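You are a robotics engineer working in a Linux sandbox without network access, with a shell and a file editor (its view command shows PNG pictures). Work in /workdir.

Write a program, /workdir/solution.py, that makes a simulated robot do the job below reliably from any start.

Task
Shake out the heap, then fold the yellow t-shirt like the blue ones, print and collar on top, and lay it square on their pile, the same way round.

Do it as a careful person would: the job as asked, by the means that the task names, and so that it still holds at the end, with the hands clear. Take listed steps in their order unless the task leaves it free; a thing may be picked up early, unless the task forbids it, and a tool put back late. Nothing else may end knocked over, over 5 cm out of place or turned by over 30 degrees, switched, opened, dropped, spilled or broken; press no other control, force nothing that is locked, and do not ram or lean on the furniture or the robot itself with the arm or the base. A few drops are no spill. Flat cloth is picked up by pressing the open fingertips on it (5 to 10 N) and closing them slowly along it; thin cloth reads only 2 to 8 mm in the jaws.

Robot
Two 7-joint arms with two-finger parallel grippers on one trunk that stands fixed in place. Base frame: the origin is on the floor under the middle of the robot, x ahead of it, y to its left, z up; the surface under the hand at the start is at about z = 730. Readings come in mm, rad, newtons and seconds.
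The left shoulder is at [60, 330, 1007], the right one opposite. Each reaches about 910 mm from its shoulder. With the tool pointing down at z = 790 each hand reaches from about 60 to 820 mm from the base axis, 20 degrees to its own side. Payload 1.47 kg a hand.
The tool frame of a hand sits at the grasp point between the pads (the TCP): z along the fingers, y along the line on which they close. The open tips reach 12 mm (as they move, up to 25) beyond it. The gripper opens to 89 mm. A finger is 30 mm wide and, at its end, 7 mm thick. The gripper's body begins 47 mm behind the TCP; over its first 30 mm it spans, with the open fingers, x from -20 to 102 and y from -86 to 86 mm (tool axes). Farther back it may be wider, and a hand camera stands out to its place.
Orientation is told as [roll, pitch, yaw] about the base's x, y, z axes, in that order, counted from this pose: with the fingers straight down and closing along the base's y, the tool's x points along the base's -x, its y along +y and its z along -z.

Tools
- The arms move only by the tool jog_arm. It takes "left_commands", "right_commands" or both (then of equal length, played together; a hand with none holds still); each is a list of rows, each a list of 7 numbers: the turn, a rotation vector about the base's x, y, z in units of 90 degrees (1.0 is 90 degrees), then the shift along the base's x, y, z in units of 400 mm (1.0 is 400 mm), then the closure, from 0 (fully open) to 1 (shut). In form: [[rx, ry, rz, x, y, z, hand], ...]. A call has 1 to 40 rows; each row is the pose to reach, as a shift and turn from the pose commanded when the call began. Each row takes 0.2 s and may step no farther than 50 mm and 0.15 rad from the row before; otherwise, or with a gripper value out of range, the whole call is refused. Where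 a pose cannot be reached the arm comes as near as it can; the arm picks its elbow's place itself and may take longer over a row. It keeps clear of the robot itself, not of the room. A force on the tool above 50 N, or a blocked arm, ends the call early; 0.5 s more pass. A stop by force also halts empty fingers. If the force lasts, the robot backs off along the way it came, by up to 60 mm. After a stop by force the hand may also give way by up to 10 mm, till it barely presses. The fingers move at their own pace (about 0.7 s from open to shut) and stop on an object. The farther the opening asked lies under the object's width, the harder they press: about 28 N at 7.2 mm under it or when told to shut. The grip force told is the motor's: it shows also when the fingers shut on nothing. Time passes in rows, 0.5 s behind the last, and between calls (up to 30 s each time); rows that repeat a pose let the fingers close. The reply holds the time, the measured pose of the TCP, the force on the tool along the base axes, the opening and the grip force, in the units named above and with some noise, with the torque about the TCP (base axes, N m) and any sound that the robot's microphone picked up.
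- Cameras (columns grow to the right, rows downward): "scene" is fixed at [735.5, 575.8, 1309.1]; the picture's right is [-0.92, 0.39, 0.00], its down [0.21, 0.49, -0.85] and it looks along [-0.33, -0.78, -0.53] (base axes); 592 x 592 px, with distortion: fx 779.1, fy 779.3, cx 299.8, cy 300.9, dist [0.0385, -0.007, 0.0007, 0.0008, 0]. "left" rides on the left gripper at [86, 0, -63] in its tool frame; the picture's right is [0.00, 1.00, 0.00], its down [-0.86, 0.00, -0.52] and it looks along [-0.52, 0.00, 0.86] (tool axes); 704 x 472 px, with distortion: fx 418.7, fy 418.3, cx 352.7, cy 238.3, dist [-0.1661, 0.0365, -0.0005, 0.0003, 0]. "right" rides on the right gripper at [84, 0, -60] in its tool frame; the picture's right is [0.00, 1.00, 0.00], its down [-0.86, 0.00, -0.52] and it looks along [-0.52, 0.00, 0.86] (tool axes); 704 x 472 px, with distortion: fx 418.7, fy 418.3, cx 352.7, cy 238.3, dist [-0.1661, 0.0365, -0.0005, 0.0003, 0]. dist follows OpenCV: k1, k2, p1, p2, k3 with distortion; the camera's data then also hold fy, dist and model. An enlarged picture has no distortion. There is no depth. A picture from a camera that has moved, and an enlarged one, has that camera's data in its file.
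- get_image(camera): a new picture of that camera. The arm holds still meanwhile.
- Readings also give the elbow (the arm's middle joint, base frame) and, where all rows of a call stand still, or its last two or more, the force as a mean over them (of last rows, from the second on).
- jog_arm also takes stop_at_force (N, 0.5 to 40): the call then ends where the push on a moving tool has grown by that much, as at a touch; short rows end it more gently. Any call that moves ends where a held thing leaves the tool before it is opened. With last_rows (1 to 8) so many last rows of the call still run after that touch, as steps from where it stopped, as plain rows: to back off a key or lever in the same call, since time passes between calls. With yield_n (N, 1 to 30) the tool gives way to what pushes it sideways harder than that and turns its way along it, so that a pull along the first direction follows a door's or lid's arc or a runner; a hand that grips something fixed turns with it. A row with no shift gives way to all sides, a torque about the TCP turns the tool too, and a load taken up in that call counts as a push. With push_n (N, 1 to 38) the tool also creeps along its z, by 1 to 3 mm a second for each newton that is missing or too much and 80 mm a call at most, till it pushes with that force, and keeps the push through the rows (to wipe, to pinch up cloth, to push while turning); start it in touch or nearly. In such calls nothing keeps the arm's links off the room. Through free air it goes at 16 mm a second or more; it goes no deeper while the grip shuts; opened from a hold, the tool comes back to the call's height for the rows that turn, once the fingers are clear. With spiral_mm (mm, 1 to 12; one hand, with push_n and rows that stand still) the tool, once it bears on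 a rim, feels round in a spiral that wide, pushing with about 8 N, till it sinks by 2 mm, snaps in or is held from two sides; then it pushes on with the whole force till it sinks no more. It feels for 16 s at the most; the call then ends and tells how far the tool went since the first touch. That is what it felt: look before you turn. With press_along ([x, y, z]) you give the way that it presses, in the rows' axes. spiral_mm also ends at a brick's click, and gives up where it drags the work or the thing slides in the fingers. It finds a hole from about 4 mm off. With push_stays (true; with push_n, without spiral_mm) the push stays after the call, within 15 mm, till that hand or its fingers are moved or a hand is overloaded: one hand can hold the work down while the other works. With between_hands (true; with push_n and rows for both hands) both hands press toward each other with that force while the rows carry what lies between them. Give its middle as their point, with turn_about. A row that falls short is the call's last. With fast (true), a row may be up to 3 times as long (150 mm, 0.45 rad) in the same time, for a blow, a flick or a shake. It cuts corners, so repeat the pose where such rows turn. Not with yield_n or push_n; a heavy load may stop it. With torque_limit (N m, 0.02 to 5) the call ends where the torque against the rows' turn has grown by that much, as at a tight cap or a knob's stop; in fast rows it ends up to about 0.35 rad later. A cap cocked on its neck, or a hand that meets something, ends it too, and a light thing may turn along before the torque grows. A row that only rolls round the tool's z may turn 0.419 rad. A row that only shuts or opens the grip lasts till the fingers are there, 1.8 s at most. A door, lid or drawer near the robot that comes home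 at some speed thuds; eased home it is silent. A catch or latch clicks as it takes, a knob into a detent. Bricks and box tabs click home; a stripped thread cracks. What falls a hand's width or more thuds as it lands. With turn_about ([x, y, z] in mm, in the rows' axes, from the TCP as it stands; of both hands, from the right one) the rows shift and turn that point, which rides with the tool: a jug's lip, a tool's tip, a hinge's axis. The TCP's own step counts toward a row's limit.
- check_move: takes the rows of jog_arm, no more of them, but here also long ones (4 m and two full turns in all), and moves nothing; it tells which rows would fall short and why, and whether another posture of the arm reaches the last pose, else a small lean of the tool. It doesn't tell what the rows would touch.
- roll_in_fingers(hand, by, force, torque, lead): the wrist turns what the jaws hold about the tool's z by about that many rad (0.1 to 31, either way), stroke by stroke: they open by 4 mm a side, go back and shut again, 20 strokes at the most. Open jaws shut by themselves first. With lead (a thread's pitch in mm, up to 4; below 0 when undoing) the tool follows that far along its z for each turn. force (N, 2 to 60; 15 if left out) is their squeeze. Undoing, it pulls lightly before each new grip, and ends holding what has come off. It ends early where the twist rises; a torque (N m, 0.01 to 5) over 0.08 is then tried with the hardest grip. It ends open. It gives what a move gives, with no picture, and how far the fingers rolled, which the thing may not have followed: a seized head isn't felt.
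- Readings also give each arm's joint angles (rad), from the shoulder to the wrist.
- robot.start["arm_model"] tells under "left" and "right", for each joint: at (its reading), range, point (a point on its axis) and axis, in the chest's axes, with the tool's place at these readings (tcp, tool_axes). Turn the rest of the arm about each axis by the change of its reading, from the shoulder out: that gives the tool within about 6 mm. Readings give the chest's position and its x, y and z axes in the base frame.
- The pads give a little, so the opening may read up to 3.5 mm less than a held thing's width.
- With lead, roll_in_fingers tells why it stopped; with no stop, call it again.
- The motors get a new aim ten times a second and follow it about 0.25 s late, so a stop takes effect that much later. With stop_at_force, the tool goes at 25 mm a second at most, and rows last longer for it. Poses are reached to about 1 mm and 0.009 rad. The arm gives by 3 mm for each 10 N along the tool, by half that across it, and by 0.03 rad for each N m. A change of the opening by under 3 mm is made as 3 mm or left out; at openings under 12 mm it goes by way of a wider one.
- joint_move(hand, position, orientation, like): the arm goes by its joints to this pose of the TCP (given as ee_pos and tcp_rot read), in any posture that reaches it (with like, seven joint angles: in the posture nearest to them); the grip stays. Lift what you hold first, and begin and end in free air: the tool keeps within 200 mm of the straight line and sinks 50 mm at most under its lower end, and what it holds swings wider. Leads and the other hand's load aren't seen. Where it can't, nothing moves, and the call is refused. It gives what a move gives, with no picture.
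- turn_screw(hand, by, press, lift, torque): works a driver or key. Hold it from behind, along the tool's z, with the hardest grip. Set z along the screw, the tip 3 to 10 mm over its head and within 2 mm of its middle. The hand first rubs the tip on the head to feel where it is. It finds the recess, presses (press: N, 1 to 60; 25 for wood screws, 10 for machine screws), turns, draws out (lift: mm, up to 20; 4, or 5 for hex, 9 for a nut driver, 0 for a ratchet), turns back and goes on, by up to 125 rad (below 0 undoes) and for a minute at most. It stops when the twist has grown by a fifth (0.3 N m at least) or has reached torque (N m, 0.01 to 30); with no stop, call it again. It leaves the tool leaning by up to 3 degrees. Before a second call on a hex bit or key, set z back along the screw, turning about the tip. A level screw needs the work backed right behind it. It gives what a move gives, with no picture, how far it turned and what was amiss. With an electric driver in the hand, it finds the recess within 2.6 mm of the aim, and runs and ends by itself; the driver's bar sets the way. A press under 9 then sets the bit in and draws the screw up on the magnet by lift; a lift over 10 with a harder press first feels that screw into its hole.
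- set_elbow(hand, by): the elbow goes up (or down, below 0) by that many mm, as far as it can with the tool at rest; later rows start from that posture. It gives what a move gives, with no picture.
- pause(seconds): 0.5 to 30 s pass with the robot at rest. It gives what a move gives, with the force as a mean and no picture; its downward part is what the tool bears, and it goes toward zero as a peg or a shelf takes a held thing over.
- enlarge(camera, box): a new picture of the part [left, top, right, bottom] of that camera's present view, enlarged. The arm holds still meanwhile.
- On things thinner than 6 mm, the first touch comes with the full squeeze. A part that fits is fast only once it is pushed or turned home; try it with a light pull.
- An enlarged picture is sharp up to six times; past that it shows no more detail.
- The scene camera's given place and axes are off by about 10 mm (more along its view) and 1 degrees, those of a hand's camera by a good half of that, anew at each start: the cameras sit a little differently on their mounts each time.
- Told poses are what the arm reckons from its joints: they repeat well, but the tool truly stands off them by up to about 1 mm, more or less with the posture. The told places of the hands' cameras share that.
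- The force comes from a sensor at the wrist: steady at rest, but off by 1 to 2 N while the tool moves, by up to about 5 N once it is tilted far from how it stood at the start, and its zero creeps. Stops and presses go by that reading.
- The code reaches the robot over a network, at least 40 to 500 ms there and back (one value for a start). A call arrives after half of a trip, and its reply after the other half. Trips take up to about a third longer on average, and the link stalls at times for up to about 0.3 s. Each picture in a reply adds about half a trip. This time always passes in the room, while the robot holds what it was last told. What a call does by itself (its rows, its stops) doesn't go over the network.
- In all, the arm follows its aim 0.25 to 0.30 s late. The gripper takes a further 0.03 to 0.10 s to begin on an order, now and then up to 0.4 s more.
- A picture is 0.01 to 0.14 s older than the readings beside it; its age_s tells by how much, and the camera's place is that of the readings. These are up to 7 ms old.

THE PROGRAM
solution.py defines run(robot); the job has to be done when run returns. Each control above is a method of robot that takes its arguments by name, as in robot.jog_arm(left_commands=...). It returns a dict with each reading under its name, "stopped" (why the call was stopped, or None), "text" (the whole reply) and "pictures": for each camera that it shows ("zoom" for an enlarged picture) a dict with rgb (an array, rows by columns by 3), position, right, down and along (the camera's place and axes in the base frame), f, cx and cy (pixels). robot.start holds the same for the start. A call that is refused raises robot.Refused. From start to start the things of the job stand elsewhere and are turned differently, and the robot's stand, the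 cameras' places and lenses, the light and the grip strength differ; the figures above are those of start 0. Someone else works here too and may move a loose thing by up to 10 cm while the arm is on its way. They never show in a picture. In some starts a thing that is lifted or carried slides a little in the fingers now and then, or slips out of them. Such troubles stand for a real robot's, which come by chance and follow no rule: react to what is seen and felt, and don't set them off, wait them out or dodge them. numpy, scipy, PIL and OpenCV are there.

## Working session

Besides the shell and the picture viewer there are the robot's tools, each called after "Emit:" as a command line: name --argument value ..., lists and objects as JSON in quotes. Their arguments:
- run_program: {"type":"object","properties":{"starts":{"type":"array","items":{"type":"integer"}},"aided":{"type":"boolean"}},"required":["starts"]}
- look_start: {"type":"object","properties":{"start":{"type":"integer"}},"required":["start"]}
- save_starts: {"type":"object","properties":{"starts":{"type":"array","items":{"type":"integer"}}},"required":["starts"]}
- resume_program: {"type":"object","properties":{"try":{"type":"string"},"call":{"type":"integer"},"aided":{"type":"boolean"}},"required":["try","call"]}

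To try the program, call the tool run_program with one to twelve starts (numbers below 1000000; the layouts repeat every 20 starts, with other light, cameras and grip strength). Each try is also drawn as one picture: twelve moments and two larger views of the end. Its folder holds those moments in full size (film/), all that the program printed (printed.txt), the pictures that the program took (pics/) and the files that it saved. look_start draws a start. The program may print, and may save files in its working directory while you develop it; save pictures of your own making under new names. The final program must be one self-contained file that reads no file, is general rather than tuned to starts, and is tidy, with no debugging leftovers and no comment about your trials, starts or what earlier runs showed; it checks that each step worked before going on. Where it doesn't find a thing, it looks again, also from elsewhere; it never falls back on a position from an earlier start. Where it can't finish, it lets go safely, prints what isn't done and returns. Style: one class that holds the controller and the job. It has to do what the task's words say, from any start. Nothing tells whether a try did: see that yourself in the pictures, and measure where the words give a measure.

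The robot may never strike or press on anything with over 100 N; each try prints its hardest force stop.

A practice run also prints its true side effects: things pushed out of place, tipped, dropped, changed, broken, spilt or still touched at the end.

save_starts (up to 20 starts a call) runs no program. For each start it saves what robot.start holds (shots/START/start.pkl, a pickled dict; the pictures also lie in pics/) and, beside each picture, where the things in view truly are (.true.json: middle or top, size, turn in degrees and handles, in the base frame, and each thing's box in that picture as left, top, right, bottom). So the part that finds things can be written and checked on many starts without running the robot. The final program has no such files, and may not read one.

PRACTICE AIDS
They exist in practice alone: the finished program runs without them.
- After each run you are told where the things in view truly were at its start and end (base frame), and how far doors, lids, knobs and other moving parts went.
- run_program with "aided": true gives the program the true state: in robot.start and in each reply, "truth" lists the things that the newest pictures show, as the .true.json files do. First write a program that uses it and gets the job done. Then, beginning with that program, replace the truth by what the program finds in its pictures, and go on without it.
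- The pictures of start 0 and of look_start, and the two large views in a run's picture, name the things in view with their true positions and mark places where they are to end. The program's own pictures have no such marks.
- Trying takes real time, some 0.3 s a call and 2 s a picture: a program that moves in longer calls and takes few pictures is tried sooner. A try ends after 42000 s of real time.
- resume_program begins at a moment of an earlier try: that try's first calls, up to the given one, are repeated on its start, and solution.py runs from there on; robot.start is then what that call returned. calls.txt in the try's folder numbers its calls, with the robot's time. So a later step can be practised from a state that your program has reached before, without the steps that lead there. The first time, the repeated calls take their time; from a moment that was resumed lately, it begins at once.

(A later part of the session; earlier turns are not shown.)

```bash
cd /workdir/src; cat a_head.py b_arm.py c_vision.py d_shape.py
```

```text
"""Shakes out a heaped t-shirt, folds it and lays it on the pile of folded ones.

Lengths are in mm and angles in degrees, in the base frame.
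A hand's pose is [x, y, z, heading, lean x, lean y]: the place of the shut fingertips, the way
that the hand's camera stands out, and the way that the fingers lean from straight down.
A place on the shirt is [u, v]: u runs from the top of the collar to the hem, v across.
"""
from itertools import combinations, permutations, takewhile
from types import SimpleNamespace

import cv2
import numpy as np
from scipy import ndimage
from scipy.interpolate import CubicHermiteSpline
from scipy.optimize import least_squares
from scipy.spatial.transform import Rotation

SIDE = {'left': 1, 'right': -1}
SHOULDER = {hand: np.array([60., 330*side, 1007]) for hand, side in SIDE.items()}
TIP = 24.           # from the TCP to the shut fingertips
WRIST = 271.        # from the fingertips to the wrist's centre
FULL_OPENING = 89.
LEAST_SPAN = 152.   # between two upright hands

MAP_CORNER = np.array([1000., 250.])    # far left corner of the overhead map
MAP_SHAPE = (640, 1120)
PIXEL = 1.25

HALF_SHIRT = [(8, 0), (6, 30), (0, 48), (15, 60), (45, 134), (105, 247), (185, 199), (181, 158), (437, 158)]
SHIRT = np.array(HALF_SHIRT+[(u, -v) for u, v in HALF_SHIRT[:0:-1]], float)
SHIRT_LENGTH, HALF_WIDTH = HALF_SHIRT[-1]


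# ---------------------------------------------------------------- plane geometry

def unit(vector):
    return np.asarray(vector, float)/max(np.linalg.norm(vector), 1e-9)


def bearing(vector):
    return np.degrees(np.arctan2(vector[1], vector[0]))


def toward(angle):
    return np.array([np.cos(np.radians(angle)), np.sin(np.radians(angle))])


def wrap(angle):
    return (angle+180) % 360-180


def distance(a, b):
    return np.linalg.norm(np.subtract(a, b), axis=-1)


def to_local(frame, points):
    """Points of the table as seen in a frame [x, y, bearing of its u axis]."""
    return (points-frame[:2])@np.array([toward(frame[2]), toward(frame[2]+90)]).T


def to_table(frame, points):
    return frame[:2]+np.asarray(points, float)@np.array([toward(frame[2]), toward(frame[2]+90)])


# ---------------------------------------------------------------- poses and reach

def pose_at(place, height, heading=0., lean=0.):
    """A pose whose fingers lean toward the heading, so that the camera is on top."""
    return np.r_[place[:2], height, heading, lean*toward(heading)]


def shifted(pose, shift=(0, 0), rise=0.):
    return pose+np.r_[shift, rise, np.zeros(len(pose)-3)]


def opened(pose, opening):
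    return np.r_[pose[:6], opening]


def turn_of(pose):
    tilt = Rotation.from_rotvec([pose[5], -pose[4], 0], degrees=True)
    return tilt*Rotation.from_euler('z', 180+pose[3], degrees=True)


def finger_way(poses):
    lean = np.radians(poses[..., 4:6])
    size = np.linalg.norm(lean, axis=-1, keepdims=True)
    return np.concatenate([lean*np.sinc(size/np.pi), -np.cos(size)], -1)


def tcp_of(pose):
    return pose[:3]-TIP*finger_way(pose)


def view_from(x, y, z, heading=0.):
    """The pose in which a hand's camera looks straight down from that point."""
    pose = pose_at([0, 0], 0, heading, 31)
    pose[:3] = np.array([x, y, z])-turn_of(pose).apply([-85, 0, 61+TIP])
    return pose


def reachable(hand, poses):
    way = finger_way(poses)
    arm = poses[..., :3]-WRIST*way-SHOULDER[hand]
    along = (arm*way).sum(-1)
    return np.hypot(np.linalg.norm(arm-along[..., None]*way, axis=-1)-76, along) < 618


def within_reach(hand, pose):
    """The pose, leaning away from the shoulder as far as is needed to reach it."""
    arm = pose[:3]-SHOULDER[hand]
    full = unit(arm[:2])*(np.degrees(np.arctan2(np.linalg.norm(arm[:2]), -arm[2]))-20)
    trials = np.tile(pose, (26, 1))
    trials[:, 4:6] += np.linspace(0, 1, 26)[:, None]*(full-pose[4:6])
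    good = reachable(hand, trials)
    return trials[good.argmax() if good.any() else -1]


def within_twist(stage):
    """The hands' poses, with their headings cut back to what the wrists can turn."""
    outward = {hand: bearing(pose[:2]-SHOULDER[hand][:2]) for hand, pose in stage.items()}
    return {hand: np.r_[pose[:3], np.clip(pose[3], outward[hand]-148, outward[hand]+148), pose[4:]]
            for hand, pose in stage.items()}


def level_poses(place, height, heading):
    """Poses, ever more leaning, in which both fingertips stand on a level surface at a place."""
    return np.array([pose_at(place+7*toward(heading)*(lean > 0), height+15*np.sin(np.radians(lean)), heading, lean)
                     for lean in range(0, 49, 6)])


def least_leaning(hand, poses):
    good = reachable(hand, poses)
    return poses[good.argmax() if good.any() else len(poses)//2]


def pinch_options(hand, place, out, height, turn=0.):
    """The poses that can pinch at a place, and their costs.

    The fingers best close square to the direction out. The wrist keeps room for a later turn.
    """
    outward = bearing(place-SHOULDER[hand][:2])
    poses, costs = [], []
    for askew in range(-180, 180, 15):
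        heading = outward+wrap(out+askew-outward)
        if abs(heading-outward) <= 135 and abs(heading+turn+20*SIDE[hand]) <= 125:
            for pose in level_poses(place, height, heading):
                poses.append(pose)
                costs.append(min(abs(askew), 180-abs(askew))+np.hypot(*pose[4:])+0.05*abs(heading-outward))
    poses = np.reshape(poses, (-1, 6))
    good = reachable(hand, poses)
    return poses[good], np.array(costs)[good]


def hands_clear(left, right):
    """For all pairs of poses, whether the grippers, their cameras and the arms stay apart."""
    bulk, arms = [], []
    for hand, poses in (('left', left), ('right', right)):
        way = finger_way(poses)
        out = at_height(toward(poses[:, 3]).T, 0)
        out -= way*(out*way).sum(1)[:, None]
        body = poses[:, :3]-85*way
        bulk.append(np.stack([body, body-90*way, body+85*out/np.linalg.norm(out, axis=1)[:, None]], 1))
        wrist = (poses[:, :3]-WRIST*way)[:, None, :2]
        arms.append(wrist+np.linspace(0, 0.7, 6)[:, None]*(SHOULDER[hand][:2]-wrist))
    radii = np.array([72, 55, 35])
    apart = distance(bulk[0][:, None, :, None], bulk[1][None, :, None]) > radii[:, None]+radii
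    return apart.all((2, 3)) & (distance(arms[0][:, None, :, None], arms[1][None, :, None]) > 140).all((2, 3))


def pinch_pair(first, second, height, favour=0.):
    """The best poses for pinching two (place, out) holds, one with each hand, or None.

    The hands will afterwards be turned to stand upright, side by side.
    Favour is the cost of not taking the first hold with the left hand.
    """
    best, least = None, np.inf
    for left, right, extra in ((first, second, 0), (second, first, favour)):
        turn, span = wrap(90-bearing(left[0]-right[0])), max(distance(left[0], right[0])-20, LEAST_SPAN)
        (lefts, left_costs), (rights, right_costs) = (
            pinch_options(hand, *hold, height, turn) for hand, hold in (('left', left), ('right', right)))
        if abs(turn) <= 115 and len(lefts) and len(rights):
            upright = [np.array([pose_at([500, side*span/2], height, heading+turn) for heading in poses[:, 3]])
                       for side, poses in ((1, lefts), (-1, rights))]
            costs = left_costs[:, None]+right_costs+0.2*abs(turn)+extra
            costs[~(hands_clear(lefts, rights) & hands_clear(*upright))] = np.inf
            i, j = np.unravel_index(costs.argmin(), costs.shape)
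            if costs[i, j] < least:
                best, least = {'left': lefts[i], 'right': rights[j]}, costs[i, j]
    return best


def abreast(headings, frame, height, span, lean=0., inward=0.):
    """Poses for two hands that stand on either side of a frame, leaning along it and toward each other."""
    return {hand: np.r_[to_table(frame, [0, side*span/2]), height, frame[2]+headings[hand],
                        lean*toward(frame[2])-side*inward*toward(frame[2]+90)] for hand, side in SIDE.items()}


def in_turn(*stages):
    """Each hand's waypoints, from stages that give a pose for every hand."""
    return {hand: [stage[hand] for stage in stages] for hand in stages[0]}


def moved_along(frame, length):
    return np.r_[to_table(frame, [length, 0]), frame[2]]

# ---------------------------------------------------------------- cameras

def camera_axes(picture):
    return np.array([picture['right'], picture['down'], picture['along']], float)


def remount(picture, error):
    """The picture with its camera shifted and turned by a mounting error (camera axes)."""
    axes = camera_axes(picture)
    right, down, along = Rotation.from_rotvec(error[3:]).as_matrix().T@axes
    return {**picture, 'position': picture['position']+error[:3]@axes, 'right': right, 'down': down, 'along': along}


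def project(picture, points):
    local = (np.asarray(points, float)-picture['position'])@camera_axes(picture).T
    depth = np.maximum(local[..., 2], 1e-3)
    x, y = local[..., 0]/depth, local[..., 1]/depth
    k1, k2, p1, p2, k3 = picture.get('dist', [0]*5)
    r2 = np.minimum(x*x+y*y, 4)
    gain = 1+r2*(k1+r2*(k2+r2*k3))
    column = picture['f']*(x*gain+2*p1*x*y+p2*(r2+2*x*x))+picture['cx']
    row = picture.get('fy', picture['f'])*(y*gain+p1*(r2+2*y*y)+2*p2*x*y)+picture['cy']
    return np.where((r2 < 4)[..., None], np.stack([column, row], -1), -1e4)


def on_plane(picture, rays, height):
    """Where rays, given in the camera's axes, meet a level plane."""
    ways = rays@camera_axes(picture)
    return picture['position'][:2]+ways[:, :2]*(height-picture['position'][2])/ways[:, 2:]


def map_to_table(cells):
    """From [row, column] of the overhead map to [x, y]."""
    return MAP_CORNER-np.asarray(cells, float)*PIXEL


def at_height(points, height):
    return np.concatenate([points, np.full(np.shape(points)[:-1]+(1,), height)], -1)


def overhead(picture, height):
    """The picture redrawn as a map of a level plane."""
    grid = map_to_table(np.moveaxis(np.indices(np.array(MAP_SHAPE)//8+1)*8, 0, -1))
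    coarse = project(picture, at_height(grid, height)).astype(np.float32)
    rows, columns = np.indices(MAP_SHAPE, np.float32)/8
    source = cv2.remap(coarse, columns, rows, cv2.INTER_LINEAR)
    return cv2.remap(picture['rgb'], source, None, cv2.INTER_CUBIC)


def sample(image, points):
    """The values of an overhead map at points of the table."""
    cells = np.moveaxis((MAP_CORNER-points)/PIXEL, -1, 0)
    return ndimage.map_coordinates(image, cells, order=1, mode='nearest')


def matching_rays(pictures, table):
    """For each pair of pictures, the rays to the spots that both show."""
    sift = cv2.SIFT_create(contrastThreshold=0.015, edgeThreshold=8)
    found = []
    for picture in pictures:
        top = overhead(picture, table+30)
        lit = (cv2.blur(top.max(2), (5, 5)) > 45).astype(np.uint8)
        lit[map_to_table(np.arange(MAP_SHAPE[0])[:, None])[:, 0] < 300] = 0
        spots, looks = sift.detectAndCompute(cv2.cvtColor(top, cv2.COLOR_RGB2GRAY), lit)
        places = map_to_table(np.reshape([spot.pt[::-1] for spot in spots], (-1, 2)))
        found.append((places, (at_height(places, table+30)-picture['position'])@camera_axes(picture).T, looks))
    pairs = []
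    for i, j in combinations(range(len(pictures)), 2):
        (places_i, rays_i, looks_i), (places_j, rays_j, looks_j) = found[i], found[j]
        if min(len(places_i), len(places_j)) < 4:
            continue
        near = (distance(places_i[:, None], places_j[None]) < 70).astype(np.uint8)
        hits = np.array([(m[0].queryIdx, m[0].trainIdx)
                         for m in cv2.BFMatcher().knnMatch(looks_i, looks_j, 2, mask=near)
                         if len(m) == 2 and m[0].distance < min(0.65*m[1].distance, 220)])
        if len(hits) > 3:
            pairs.append((i, j, rays_i[hits[:, 0]], rays_j[hits[:, 1]]))
    return pairs


def mounting_error(pictures, table):
    """How a hand's camera sits off its told place, from overlapping pictures of the table."""
    pairs = matching_rays(pictures, table)
    if not pairs:
        return np.zeros(6)
    spread = np.array([5, 5, 0, .01, .01, .01])     # the shift along the view follows from the table's height

    def misses(guess):
        cameras = [remount(picture, guess*spread) for picture in pictures]
        gaps = [0.7*guess]
        for i, j, rays_i, rays_j in pairs:
            across = np.cross(rays_i@camera_axes(cameras[i]), rays_j@camera_axes(cameras[j]))
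            gaps.append(across@(cameras[i]['position']-cameras[j]['position'])/np.linalg.norm(across, axis=1))
        return np.concatenate(gaps)

    guess = np.zeros(6)
    for scale in (6, 2, 0.8):
        guess = least_squares(misses, guess, bounds=(-4, 4), loss='cauchy', f_scale=scale).x
    error = guess*spread
    cameras = [remount(picture, error) for picture in pictures]
    rises = []
    for i, j, rays_i, rays_j in pairs:
        rise, miss = crossing_height(cameras[i], rays_i, cameras[j], rays_j, table)
        rises += list(rise[(miss < 2) & (np.abs(rise) < 22)])
    if len(rises) > 20:
        error[2] += np.median(rises)
    return error


def crossing_height(first, first_rays, second, second_rays, level):
    """How far above a level the rays of two cameras cross, and by how much they miss each other."""
    gap, raised = (on_plane(first, first_rays, z)-on_plane(second, second_rays, z) for z in (level, level+1))
    slope = raised-gap
    rise = -(gap*slope).sum(1)/(slope*slope).sum(1)
    return rise, np.linalg.norm(gap+rise[:, None]*slope, axis=1)


# ---------------------------------------------------------------- finding cloth

def disc(radius):
    size = 2*round(radius/PIXEL)+1
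    return cv2.getStructuringElement(cv2.MORPH_ELLIPSE, (size, size))


def table_colour(top):
    return np.median(top[::4, ::4][top[::4, ::4].max(2) > 80], axis=0)


def colour_masks(image, wood):
    """The yellow, blue, pink and teal parts of a picture, judged against the table's colour."""
    smooth = cv2.GaussianBlur(image.astype(np.float32), (0, 0), 0.8)+1
    red, green, blue = np.moveaxis(smooth/(wood/wood.max()).astype(np.float32), -1, 0)
    lit = smooth.max(2) > 30
    paleness = blue/np.minimum(red, green)
    sure = lit & (paleness < 0.6) & (green > 0.75*red)
    limit = (1+np.median(paleness[sure]))/2 if sure.any() else 0
    return SimpleNamespace(
        yellow=lit & (paleness < limit) & (green > 0.7*red),
        blue=lit & (blue > 1.7*red) & (blue > 1.6*green),
        pink=lit & (green < 0.86*red) & (blue > 1.25*green),
        teal=lit & (green > 1.35*red) & (blue < 1.6*green))


def find_cloth(top, wood, colour):
    """The largest patch of cloth of that colour in an overhead map, or None."""
    masks = colour_masks(top, wood)
    cloth = cv2.morphologyEx(getattr(masks, colour).astype(np.uint8), cv2.MORPH_OPEN, disc(1.5))
    printed = (masks.pink | masks.teal) & (cv2.dilate(cloth, np.ones((31, 31), np.uint8)) > 0)
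    cloth = cv2.morphologyEx(cloth | printed, cv2.MORPH_CLOSE, disc(3))
    outlines = cv2.findContours(cloth, cv2.RETR_EXTERNAL, cv2.CHAIN_APPROX_NONE)[0]
    outline = max(outlines, key=cv2.contourArea, default=None)
    if outline is None or cv2.contourArea(outline)*PIXEL**2 < 8000:
        return None
    mask = cv2.drawContours(np.zeros_like(cloth), [outline], 0, 1, cv2.FILLED)
    edge = even_loop(map_to_table(outline[:, 0, ::-1]))
    along = np.roll(edge, -4, 0)-np.roll(edge, 4, 0)
    inward = np.c_[-along[:, 1], along[:, 0]]/np.maximum(np.linalg.norm(along, axis=1), 1e-6)[:, None]
    shade = np.log(top[..., :2].sum(2, dtype=np.float32)+10)
    return SimpleNamespace(
        top=top, mask=mask, edge=edge, inward=inward, area=mask.sum()*PIXEL**2,
        points=map_to_table(np.argwhere(mask[::2, ::2])*2),
        pink=map_to_table(np.argwhere(masks.pink & (mask > 0))),
        printed=map_to_table(np.argwhere(printed & (mask > 0))), face_up=(printed & (mask > 0)).sum() > 60,
        lines=-detail(shade, 1.2, 3.5), wrinkles=np.abs(detail(shade, 3, 8)))


def detail(image, finest, coarsest):
    return cv2.GaussianBlur(image, (0, 0), finest/PIXEL)-cv2.GaussianBlur(image, (0, 0), coarsest/PIXEL)


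def even_loop(points):
    """A closed outline, smoothed, running anticlockwise in steps of 2 mm."""
    if cv2.contourArea(points.astype(np.float32), True) < 0:
        points = points[::-1]
    points = ndimage.gaussian_filter1d(points, 1.5, axis=0, mode='wrap')
    points = np.r_[points, points[:1]]
    run = np.r_[0, np.cumsum(distance(points[1:], points[:-1]))]
    steps = np.arange(0, run[-1], 2)
    return np.stack([np.interp(steps, run, column) for column in points.T], -1)


def find_corners(cloth):
    """The outline's corners: their place, their way out and how much of a circle round them is cloth."""
    kernel = disc(30).astype(np.float32)
    fill = sample(cv2.filter2D(cloth.mask.astype(np.float32), -1, kernel/kernel.sum()), cloth.edge)
    corners = []
    for i in np.flatnonzero((fill == ndimage.minimum_filter1d(fill, 25, mode='wrap')) & (fill < 0.41)):
        tip = cloth.edge[i]
        out = tip-cloth.points[distance(cloth.points, tip) < 45].mean(0)
        corners.append(SimpleNamespace(index=i, tip=tip, out=bearing(out), fill=fill[i]))
    return corners


def find_stitching(cloth):
    """For each point of the outline, whether a hem's line of stitches runs just inside it."""
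    depths = np.arange(9, 19)
    darkness = sample(cloth.lines, cloth.edge[:, None]+cloth.inward[:, None]*depths[:, None])
    return ndimage.uniform_filter1d(darkness, 9, axis=0, mode='wrap').max(1) > 0.028


def find_hem(cloth, corners):
    """The numbers of the two corners between which the whole hem is seen to run, or None."""
    stitched = find_stitching(cloth)
    hem, best = None, 0.65
    for i, j in permutations(range(len(corners)), 2):
        first, last = corners[i], corners[j]
        part = (first.index+np.arange((last.index-first.index) % len(cloth.edge))) % len(cloth.edge)
        length = distance(first.tip, last.tip)
        bow = np.abs(to_local(np.r_[first.tip, bearing(last.tip-first.tip)], cloth.edge[part])[:, 1]).max()
        if 250 < length < 345 and bow < 6+0.07*length and stitched[part[5:-5]].mean() > best:
            hem, best = {i, j}, stitched[part[5:-5]].mean()
    return hem


def fit_shirt(cloth):
    """The frame in which the pattern of a flat shirt best fits the outline."""
    margin = np.array([200, 400])
    drawing = cv2.polylines(np.ones((850, 800), np.uint8), [np.int32(SHIRT+margin)[:, ::-1].copy()], True, 0)
    gaps = cv2.distanceTransform(drawing, cv2.DIST_L2, 5)
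    edge = cloth.edge[::3]

    def misses(frame):
        return ndimage.map_coordinates(gaps, (to_local(frame, edge)+margin).T, order=1, mode='nearest')

    guesses = [np.r_[cloth.points.mean(0)-205*toward(angle), angle] for angle in range(0, 360, 10)]
    fits = []
    for frame in sorted(guesses, key=lambda frame: np.minimum(misses(frame), 40).mean())[:4]:
        for scale in (15, 4):
            fit = least_squares(misses, frame, loss='cauchy', f_scale=scale, x_scale=[1, 1, .2], max_nfev=25)
            frame = fit.x
        fits.append(fit)
    return min(fits, key=lambda fit: fit.cost).x


def extents(points, axis, stations):
    """How far the points reach, both ways, along one axis at given stations of the other."""
    reach = [points[np.abs(points[:, 1-axis]-station) < 3, axis] for station in stations]
    return np.array([(part.min(), part.max()) if len(part) else (np.inf, -np.inf) for part in reach]).T


def hold_at(cloth, tip, inset=16):
    """Where to pinch a tip of the outline, and the way in which the tip points."""
    out = bearing(tip-cloth.points[distance(cloth.points, tip) < 45].mean(0))
    return tip-inset*toward(out), out


def read_shirt(cloth):
    """The frame and the measures of a shirt that lies spread out, or None. Its sleeves and its hem may be turned in."""
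    if cloth.area < 105000:
        return None
    frame = fit_shirt(cloth)
    local = to_local(frame, cloth.edge)
    across = np.array([-115, -85, -25, 0, 25, 85, 115])
    tops, _ = extents(local, 0, across)
    shoulders = np.abs(tops-np.interp(np.abs(across), *np.array(HALF_SHIRT[:6]).T[::-1]))
    _, hem = extents(local, 0, np.arange(-125, 126, 25))
    low, high = extents(local, 1, np.arange(220, 341, 30))
    sleeves = np.abs(extents(local, 1, [130]))
    if not (shoulders.max() < 26 and hem.min() > 320 and sleeves.min() > 155 and (high-low).min() > 260
            and (high-low).max() > 288 and np.abs(np.r_[low, high]).max() < HALF_WIDTH+22):
        return None
    body = np.mgrid[40:415:3, -135:136:3].reshape(2, -1).T
    plain = body[(body[:, 0] > 250) | (np.abs(np.abs(body[:, 1])-102) < 17)]
    return SimpleNamespace(
        frame=frame, heading=wrap(frame[2]-180), length=np.median(hem), shortest=hem.min(),
        narrowest=np.ptp(extents(local, 1, np.arange(220, 401, 20)), axis=0).min(),
        roughness=np.percentile(sample(cloth.wrinkles, to_table(frame, plain)), 95))


def collar_middle(outline):
    """How far across the middle between the collar's tips lies, in an outline given as places on the shirt."""
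    sides = [outline[np.abs(outline[:, 1]-side*52) < 32] for side in (-1, 1)]
    return np.mean([part[(part[:, 0]-0.1*np.abs(part[:, 1])).argmin(), 1] for part in sides])


def read_box(cloth, heading):
    """The rectangle that a folded thing fills. Its frame lies in its middle, u near the heading."""
    angle = cv2.minAreaRect(cloth.edge.astype(np.float32))[2]
    frame = np.r_[cloth.points.mean(0), heading+(angle-heading+45) % 90-45]
    for _ in range(2):
        local = to_local(frame, cloth.edge)
        stations = [np.linspace(*np.percentile(to_local(frame, cloth.points)[:, axis], [12, 88]), 12) for axis in (0, 1)]
        sides, ends = extents(local, 1, stations[0]), extents(local, 0, stations[1])
        limits = np.array([np.median(ends, axis=1), np.median(sides, axis=1)])
        slope = np.median([(side[6:]-side[:6])/(stations[0][6]-stations[0][0]) for side in sides])
        frame = np.r_[to_table(frame, limits.mean(1)), frame[2]+np.degrees(np.arctan(slope))]
    size = np.ptp(limits, axis=1)
    return SimpleNamespace(frame=frame, size=size, fill=cloth.area/size.prod(),
                           sticking_out=(np.abs(to_local(frame, cloth.edge))-size/2).max())


def read_folded(cloth, heading):
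    """The rectangle of a folded shirt, with its collar's tips, and the place of the print in it."""
    box = read_box(cloth, heading)
    collar = to_local(box.frame, cloth.edge)[:, 0].max()-box.size[0]/2
    box.frame, box.size[0] = moved_along(box.frame, collar/2), box.size[0]+collar
    box.overall = np.ptp(to_local(box.frame, cloth.edge), axis=0)
    box.cloth, box.emblem = cloth, to_local(box.frame, cloth.pink).sum(0)/max(len(cloth.pink), 1)
    return box


def spreading_holds(cloth, last_held, by_hem):
    """Pairs of tips by which to spread the cloth, the most promising first, as (tip, tip, whole hem).

    Best is the hem. Next best is the tip that hung lowest the last time: it is a true corner of the shirt.
    By_hem tells that the places last held were the hem's corners.
    """
    corners = find_corners(cloth)
    if len(corners) < 2:
        return []
    tips = np.array([corner.tip for corner in corners])
    merit = 0.6*distance(tips, cloth.points.mean(0))+[600*(0.4-max(corner.fill, 0.29)) for corner in corners]
    hem = find_hem(cloth, corners)
    if hem is None and cloth.area > 105000:
        gaps = distance(tips[:, None], to_table(fit_shirt(cloth), [[SHIRT_LENGTH, -HALF_WIDTH], HALF_SHIRT[-1]]))
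        hem = set(gaps.argmin(0)) if gaps.min(0).max() < 85 else None
    held = np.zeros(len(tips), bool)
    if len(last_held) == 2:
        gaps = distance(tips[:, None], last_held)
        held = gaps.min(1) < 60
        depth = np.abs(to_local(np.r_[last_held[0], bearing(last_held[1]-last_held[0])], tips)[:, 1])
        merit[(depth+0.5*merit*~held).argmax()] += 150
        if by_hem and cloth.area > 85000 and gaps.min(0).max() < 60:
            hem = set(gaps.argmin(0))
    ranked = []
    for i, j in combinations(range(len(tips)), 2):
        score = merit[i]+merit[j]+min(distance(tips[i], tips[j]), 260)+1000*({i, j} == hem)-200*(held[i] and held[j])
        ranked.append((score, tips[i], tips[j], {i, j} == hem))
    return [entry[1:] for entry in sorted(ranked, key=lambda entry: -entry[0])]
```

```bash
cd /workdir/src; sed -n 1,330p e_job.py
```

```text
# ---------------------------------------------------------------- the job

class ShirtFolder:
    """The steps of the job. A step that didn't work raises RuntimeError."""

    TABLE = 730.
    PARK = {'left': pose_at([400, 380], 1050, 70), 'right': pose_at([450, -250], 1100)}
    WORK_VIEWS = [view_from(520, -170, 1450), view_from(600, -400, 1450), view_from(500, -700, 1350)]
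    NEAR_EDGE, LEFT_EDGE = 290., 120.       # of the table
    HANG = 420.                             # the line over which the shirt hangs
    SHAKEN = np.array([345., -195, 0])      # where a shake leaves the held edge, and the way the cloth lies
    LAID = np.array([355., -100, -10])      # the same for the hem of the shirt that is to be folded
    FACING = {'left': 90, 'right': -90}     # headings with which the hands can work close together
    NARROWER = np.array([14, 6])            # than the pile, at shoulders and hem: the creases spread later
    GRIPS = ((85, 12, 3), (115, 12, 1))     # span, inward lean and height of the hands that lift the strip
    MOST_SPREADS, MOST_FOLDS = 28, 3

    def __init__(self, robot):
        self.robot = robot
        self.state = robot.start
        self.opening = dict.fromkeys(SIDE, FULL_OPENING)
        self.mount = np.zeros(6)
        self.wood = None
        self.pile_height = self.TABLE+50
        self.pile = None                    # its rectangle, as last seen
        self.home = None                    # its first frame, while it is away from there
        self.last_held = []
        self.moves = []                     # how the cloth has been spread so far
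        self.left_to_do = 'shaking out, folding and stacking the shirt'

    @staticmethod
    def require(condition, trouble):
        if not condition:
            raise RuntimeError(trouble)

    # ------------------------------------------------------------ moving

    def pose(self, hand):
        turn = Rotation.from_euler('xyz', self.state[hand+'_tcp_rot'])
        way = turn.apply([0, 0, -1])
        lean = np.degrees(np.arccos(min(-way[2], 1)))*unit(way[:2])
        tip = self.state[hand+'_ee_pos']+TIP*way
        heading = (turn_of([0, 0, 0, 0, *lean]).inv()*turn).as_rotvec(degrees=True)[2]
        outward = bearing(tip-SHOULDER[hand])
        return np.r_[tip, outward+wrap(heading-outward), lean]

    def holds(self, hand):
        return self.opening[hand] == 0 and self.state[hand+'_gripper_width'] > 1

    def attempt(self, paths, step=45, **options):
        """Take the hands together through their waypoints: poses, with or without an opening.

        Step is the length of a row, for all waypoints or for each. True if nothing stopped the move.
        """
        count = len(next(iter(paths.values())))
        steps = np.broadcast_to(step, count)
        rows = {hand: [opened(self.pose(hand), self.opening[hand])] for hand in paths}
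        for k in range(count):
            legs = {hand: (rows[hand][-1], within_reach(hand, np.r_[path[k], rows[hand][-1][6]][:7]))
                    for hand, path in paths.items()}
            parts = 1
            for start, end in legs.values():
                tilt, spin = np.radians(distance(start[4:6], end[4:6])), np.radians(end[3]-start[3])
                parts = max(parts, (distance(start[:3], end[:3])+TIP*tilt)/steps[k],
                            np.hypot(tilt, spin)/(0.0027*max(steps[k], 45)))
            for hand, (start, end) in legs.items():
                rows[hand] += [opened(row, end[6]) for row in np.linspace(start, end, int(np.ceil(parts))+1)[1:]]
        if steps.max() > 46:
            options['fast'] = True
        return all(self.send({hand: rows[hand][first:first+40] for hand in rows}, options)
                   for first in range(1, len(rows[hand]), 40))

    def send(self, rows, options):
        commands = {}
        for hand, poses in rows.items():
            now = self.pose(hand)
            commands[hand+'_commands'] = [
                [*(turn_of(pose)*turn_of(now).inv()).as_rotvec(degrees=True)/90,
                 *(tcp_of(pose)-tcp_of(now))/400, 1-pose[6]/FULL_OPENING] for pose in poses]
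        try:
            self.state = self.robot.jog_arm(**commands, **options)
        except self.robot.Refused:
            return False
        for hand, poses in rows.items():
            width = self.state[hand+'_gripper_width']
            if not self.state['stopped']:
                self.opening[hand] = poses[-1][6]
            elif width > 20 or self.opening[hand]:
                self.opening[hand] = min(width, FULL_OPENING)
        return not self.state['stopped'] and all(
            distance(self.pose(hand)[:3], poses[-1][:3]) < 20 for hand, poses in rows.items())

    def move(self, paths, step=45, **options):
        self.require(self.attempt(paths, step, **options), 'a move was stopped')

    def carry(self, paths, step=45):
        self.move(paths, step)
        self.require(all(map(self.holds, paths)), 'the cloth slipped from the fingers')

    def approach(self, poses, opening, above=45):
        """Bring the open hands over their poses. Arms that get in each other's way start anew."""
        paths = {hand: [opened(shifted(pose, rise=140), opening)]+2*[shifted(pose, rise=above)] for hand, pose in poses.items()}
        if not self.attempt(paths, 120):
            self.retire(self.PARK['right'])
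            self.move(paths, 120)

    def unwind(self, hand):
        """Park a hand with its joints in the middle of their ranges."""
        pose = self.PARK[hand]
        try:
            self.state = self.robot.joint_move(
                hand=hand, position=list(tcp_of(pose)), orientation=list(turn_of(pose).as_euler('xyz')),
                like=[0.1, -0.3, 0, 2.0, 0, 1.3, np.radians(pose[3])])
        except self.robot.Refused:
            self.attempt({hand: [pose, pose]}, 100)

    def retire(self, right):
        """Park the left hand and take the right one, open, to a pose."""
        paths = {}
        for hand, goal in (('left', self.PARK['left']), ('right', right)):
            raised = self.pose(hand)
            raised[2] = max(raised[2], self.TABLE+170)
            aside = shifted(raised, [0, SIDE[hand]*max(150-SIDE[hand]*raised[1], 0)])
            paths[hand] = [raised, aside, opened(goal, FULL_OPENING), goal, goal]
        stopped = not self.attempt(paths, 140)
        twisted = [hand for hand in SIDE if stopped or np.abs(self.state[hand+'_joint angles'])[[0, 2]].max() > 0.65]
        for hand in sorted(twisted, key=lambda hand: self.pose(hand)[0]):
            self.unwind(hand)
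        if twisted:
            self.move({hand: path[2:] for hand, path in paths.items()}, 100)

    def pinch(self, poses, opening=32):
        """Press the open fingertips on the cloth and shut them."""
        self.approach(poses, opening)
        self.carry({hand: [shifted(pose, rise=8), pose, pose, opened(pose, opening/2), opened(pose, 0), shifted(pose, rise=8)]
                    for hand, pose in poses.items()}, 20)

    def let_go(self, poses, opening=32):
        self.move({hand: [opened(pose, opening), shifted(pose, rise=40), shifted(pose, rise=80)] for hand, pose in poses.items()})

    def put_down(self):
        """Lay down whatever the hands still hold, and let go."""
        for hand in filter(self.holds, SIDE):
            pose = self.pose(hand)
            if pose[2] > self.TABLE+250:
                pose[:2] = self.HANG-35, np.clip(pose[1], -440, 50)
            pose[2] = min(pose[2], self.TABLE+(15 if pose[1] > -450 and self.home is None else 90))
            self.attempt({hand: [pose, pose]}, 80)
        self.attempt({hand: [opened(self.pose(hand), 45), shifted(self.pose(hand), rise=50)] for hand in SIDE})
        self.last_held = []

    # ------------------------------------------------------------ looking

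    def picture(self, box=None):
        if box is None:
            return remount(self.robot.get_image(camera='right')['pictures']['right'], self.mount)
        return remount(self.robot.enlarge(camera='right', box=box)['pictures']['zoom'], self.mount)

    def get_ready(self):
        """Free the wrists, and learn how the right hand's camera sits."""
        for hand in SIDE:
            self.unwind(hand)
        pictures = []
        for view in ((500, -620, 1150), (500, -700, 1230, -75), (500, -430, 1400), (520, -170, 1230, 65)):
            self.move({'right': 2*[view_from(*view)]}, 100)
            pictures.append(self.picture())
        self.mount = mounting_error(pictures, self.TABLE)

    def look(self, colour, height, views):
        """The cloth of that colour, seen closely from the first of the views that shows it."""
        for view in views:
            self.retire(view)
            picture = self.picture()
            top = overhead(picture, height)
            self.wood = table_colour(top)
            cloth = find_cloth(top, self.wood, colour)
            if cloth:
                spots = project(picture, at_height(cloth.edge, height))
                last = np.tile(picture['rgb'].shape[1::-1], 2)-1
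                picture = self.picture(np.clip(np.r_[spots.min(0)-20, spots.max(0)+20], 0, last).astype(int).tolist())
                cloth = find_cloth(overhead(picture, height), self.wood, colour)
            if cloth:
                cloth.picture = picture
                return cloth
        raise RuntimeError(f'no {colour} cloth is in sight')

    def look_at_work(self, thickness=5):
        return self.look('yellow', self.TABLE+thickness, self.WORK_VIEWS)

    def front_faces_away(self, middle):
        """Whether the fixed camera sees the print on the far side of the shirt that hangs at that point."""
        picture = self.robot.get_image(camera='scene')['pictures']['scene']
        masks = colour_masks(picture['rgb'], table_colour(overhead(picture, self.TABLE)))
        among_yellow = cv2.morphologyEx(masks.yellow.astype(np.uint8), cv2.MORPH_CLOSE, np.ones((61, 61), np.uint8))
        spots = np.argwhere((masks.pink | masks.teal) & (among_yellow > 0))[:, ::-1]
        return (distance(spots, project(picture, middle)) < 120).sum() > 40

    def find_pile(self, near):
        """The pile's rectangle, with u pointing to the collar, from straight above."""
        views = [view_from(*near[:2], 1350), view_from(500, -450, 1400), view_from(600, -800, 1300)]
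        middle = self.look('blue', self.pile_height, views).points.mean(0)
        cloth = self.look('blue', self.pile_height-4, [view_from(*middle-[20, 0], 1200)])
        self.require(len(cloth.pink) > 50, "the pile's print is not in sight")
        pile = max((read_box(cloth, heading) for heading in (0, 90)), key=lambda box: box.size[0])
        return read_folded(cloth, wrap(pile.frame[2]+180*(to_local(pile.frame, cloth.printed.mean(0))[0] > 0)))

    def measure_pile(self):
        """Find the pile, and its height from two views of its print."""
        above = self.find_pile([500, -700]).cloth
        aside = self.look('blue', self.pile_height-4, [view_from(*above.points.mean(0)+[-40, 160], 1200)])
        self.require(len(aside.pink) > 50, "the pile's print is not in sight")
        sights = []
        for cloth in (above, aside):
            ray = at_height(cloth.pink.mean(0), self.pile_height-4)-cloth.picture['position']
            sights += [cloth.picture, ray[None]@camera_axes(cloth.picture).T]
        self.pile_height += crossing_height(*sights, self.pile_height-4)[0][0]
        self.pile = self.find_pile(above.points.mean(0))

    # ------------------------------------------------------------ shaking out

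    def on_table(self, tip):
        return tip[0] > self.NEAR_EDGE-5 and tip[1] < self.LEFT_EDGE

    def drag_in(self, cloth):
        """Lift the cloth by one tip and draw it out along the middle of the table."""
        tips = [corner.tip for corner in sorted(find_corners(cloth), key=lambda corner: corner.fill)]
        for tip in tips+[cloth.edge[distance(cloth.edge, [500, -200]).argmin()]]:
            poses, costs = pinch_options('right', *hold_at(cloth, tip, 24), self.TABLE)
            if self.on_table(tip) and len(poses):
                self.pinch({'right': poses[costs.argmin()]}, 44)
                high, end = pose_at([560, -20], self.TABLE+570, 20, 50), pose_at([420, -400], self.TABLE+12, -70)
                self.carry({'right': [high, high, end, end]}, 100)
                self.last_held = []
                return self.let_go({'right': end})
        raise RuntimeError('the shirt is out of reach')

    def hang_up(self, poses, middle, opening):
        """Pinch, and lift the cloth clear with the hands side by side. Gives their headings and their span."""
        self.pinch(poses, opening)
        line = poses['left'][:2]-poses['right'][:2]
        span, turn = max(np.linalg.norm(line), LEAST_SPAN), wrap(90-bearing(line))
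        headings = {hand: poses[hand][3]+turn for hand in SIDE}
        frame = np.array([self.HANG, middle, 0])
        halfway = abreast(headings, (frame+np.r_[poses['right'][:2]+line/2, -turn])/2, self.TABLE+280, span)
        for hand in SIDE:
            halfway[hand][4:] = poses[hand][4:]/2
        self.carry(in_turn(halfway, abreast(headings, frame, self.TABLE+490, span, 25)), 100)
        return headings, span

    def fling(self, headings, span, end, lead_in, short=0):
        """Swing the hanging cloth out, and draw it back over the table to the end frame, or so far short of it.

        The lead-in comes first, as stages of (way ahead of the end, height, lean).
        """
        swing = lead_in+[(425, 520, 55), (375, 310, 40), (215, 100, 15)]
        stages = [abreast(headings, moved_along(end, ahead), self.TABLE+height, span, lean) for ahead, height, lean in swing]
        stages += 2*[abreast(headings, moved_along(end, short), self.TABLE+10, span-6)]
        stages = [within_twist(stage) for stage in stages]
        self.carry(in_turn(*stages), len(swing)*[149]+[65, 65])
        self.let_go(stages[-1])
        self.last_held = [pose[:2] for pose in stages[-1].values()]

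    def shake(self, poses):
        """Lift the cloth by two tips, pull it taut, shake it and fling it out."""
        middle = self.SHAKEN[1]
        headings, span = self.hang_up(poses, middle, 42)
        wide = abreast(headings, np.array([self.HANG, middle, 0]), self.TABLE+490, min(span+200, 520), 25)
        self.attempt(in_turn(wide), 10, stop_at_force=3.5)
        self.require(all(map(self.holds, SIDE)), 'the cloth slipped from the fingers')
        span = max(self.pose('left')[1]-self.pose('right')[1]-12, LEAST_SPAN)
        shaking = [(135+60*way, 500+35*way, 25) for way in (1, 1, -1, -1, 1, 1, -1)]
        self.fling(headings, span, self.SHAKEN, shaking+[(55, 490, 25)])
        return 'shaken'

    def lay_by_hem(self, poses, cloth):
        """Lift the shirt by its hem and lay it face up: with the collar far, or else ready for a change of hands.

        Turning the shirt over curls its hem. It curls least if left slack, with the corners turned inward.
        """
        line = poses['left'][:2]-poses['right'][:2]
        lay_ahead = (cloth.points.mean(0)-poses['right'][:2])@toward(bearing(line)-90) > 0
        headings, span = self.hang_up(poses, self.LAID[1], 32)
        self.carry(in_turn(*2*[abreast(headings, np.array([self.HANG, self.LAID[1], 0]), self.TABLE+490, 272, 25)]))
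        if read_shirt(cloth):
            goes_ahead = lay_ahead == cloth.face_up
        else:
            goes_ahead = self.moves[-1] == 'turned' or self.front_faces_away([self.HANG, self.LAID[1], self.TABLE+220])
        span, room_to_smooth = np.clip(span+22, 280, 302), 0
        if goes_ahead != lay_ahead:
            headings = {hand: headings[hand]+side*(45 if lay_ahead else -45) for hand, side in SIDE.items()}
            span, room_to_smooth = 260, 55
        if goes_ahead:
            self.fling(headings, span, self.LAID, 3*[(55, 490, 25)], room_to_smooth)
            return 'laid'
        stages = []
        for y, height, turn in ((-200, 470, 30), (-300, 400, 60), (-140, 170, 75), (0, 10, 80), (0, 10, 80)):
            stages.append(within_twist(abreast(headings, np.array([520, y, turn]), self.TABLE+height, span-6)))
        self.carry(in_turn(*stages), 80)
        self.let_go(stages[-1])
        self.last_held = [pose[:2] for pose in stages[-1].values()]
        return 'turned'

    def smooth_hem(self, shirt):
        """Turn a hem that has curled up back down, with the open fingertips just clear of the flat cloth."""
        stages = []
        for past, height, span, lean in ((-65, -1, 160, 0), (-15, -1, 190, 0), (10, 12, 210, -4), (55, 3, 250, -12)):
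            frame = np.r_[to_table(shirt.frame, [shirt.length+past, 0]), shirt.heading]
            frame = moved_along(frame, max(self.NEAR_EDGE-frame[0], 0))
            stages.append(abreast(dict.fromkeys(SIDE, 0), frame, self.TABLE+height, span, lean))
        self.approach(stages[0], 70, 40)
        self.move(in_turn(stages[0], *stages), 20)
        self.move({hand: [shifted(pose, rise=85)] for hand, pose in stages[-1].items()})
        return 'smoothed'

    def draw_back(self, shirt, way):
        """Draw a flat shirt that hangs over the table's edge back onto it, by the shoulders."""
        poses = {hand: least_leaning(hand, level_poses(to_table(shirt.frame, [52, -100*side]), self.TABLE, shirt.heading))
                 for hand, side in SIDE.items()}
        self.pinch(poses)
        stages = [{hand: shifted(pose, along*toward(shirt.heading), rise) for hand, pose in poses.items()}
                  for along, rise in ((25, 55), (way+20, 55), (way, 12), (way, 12))]
        self.carry(in_turn(*stages), 25)
        self.let_go(stages[-1])
        return 'drawn back'

    def count_since(self, move, earlier):
        """How often a move has been made since another one was."""
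        return list(takewhile(lambda made: made != earlier, reversed(self.moves))).count(move)
```

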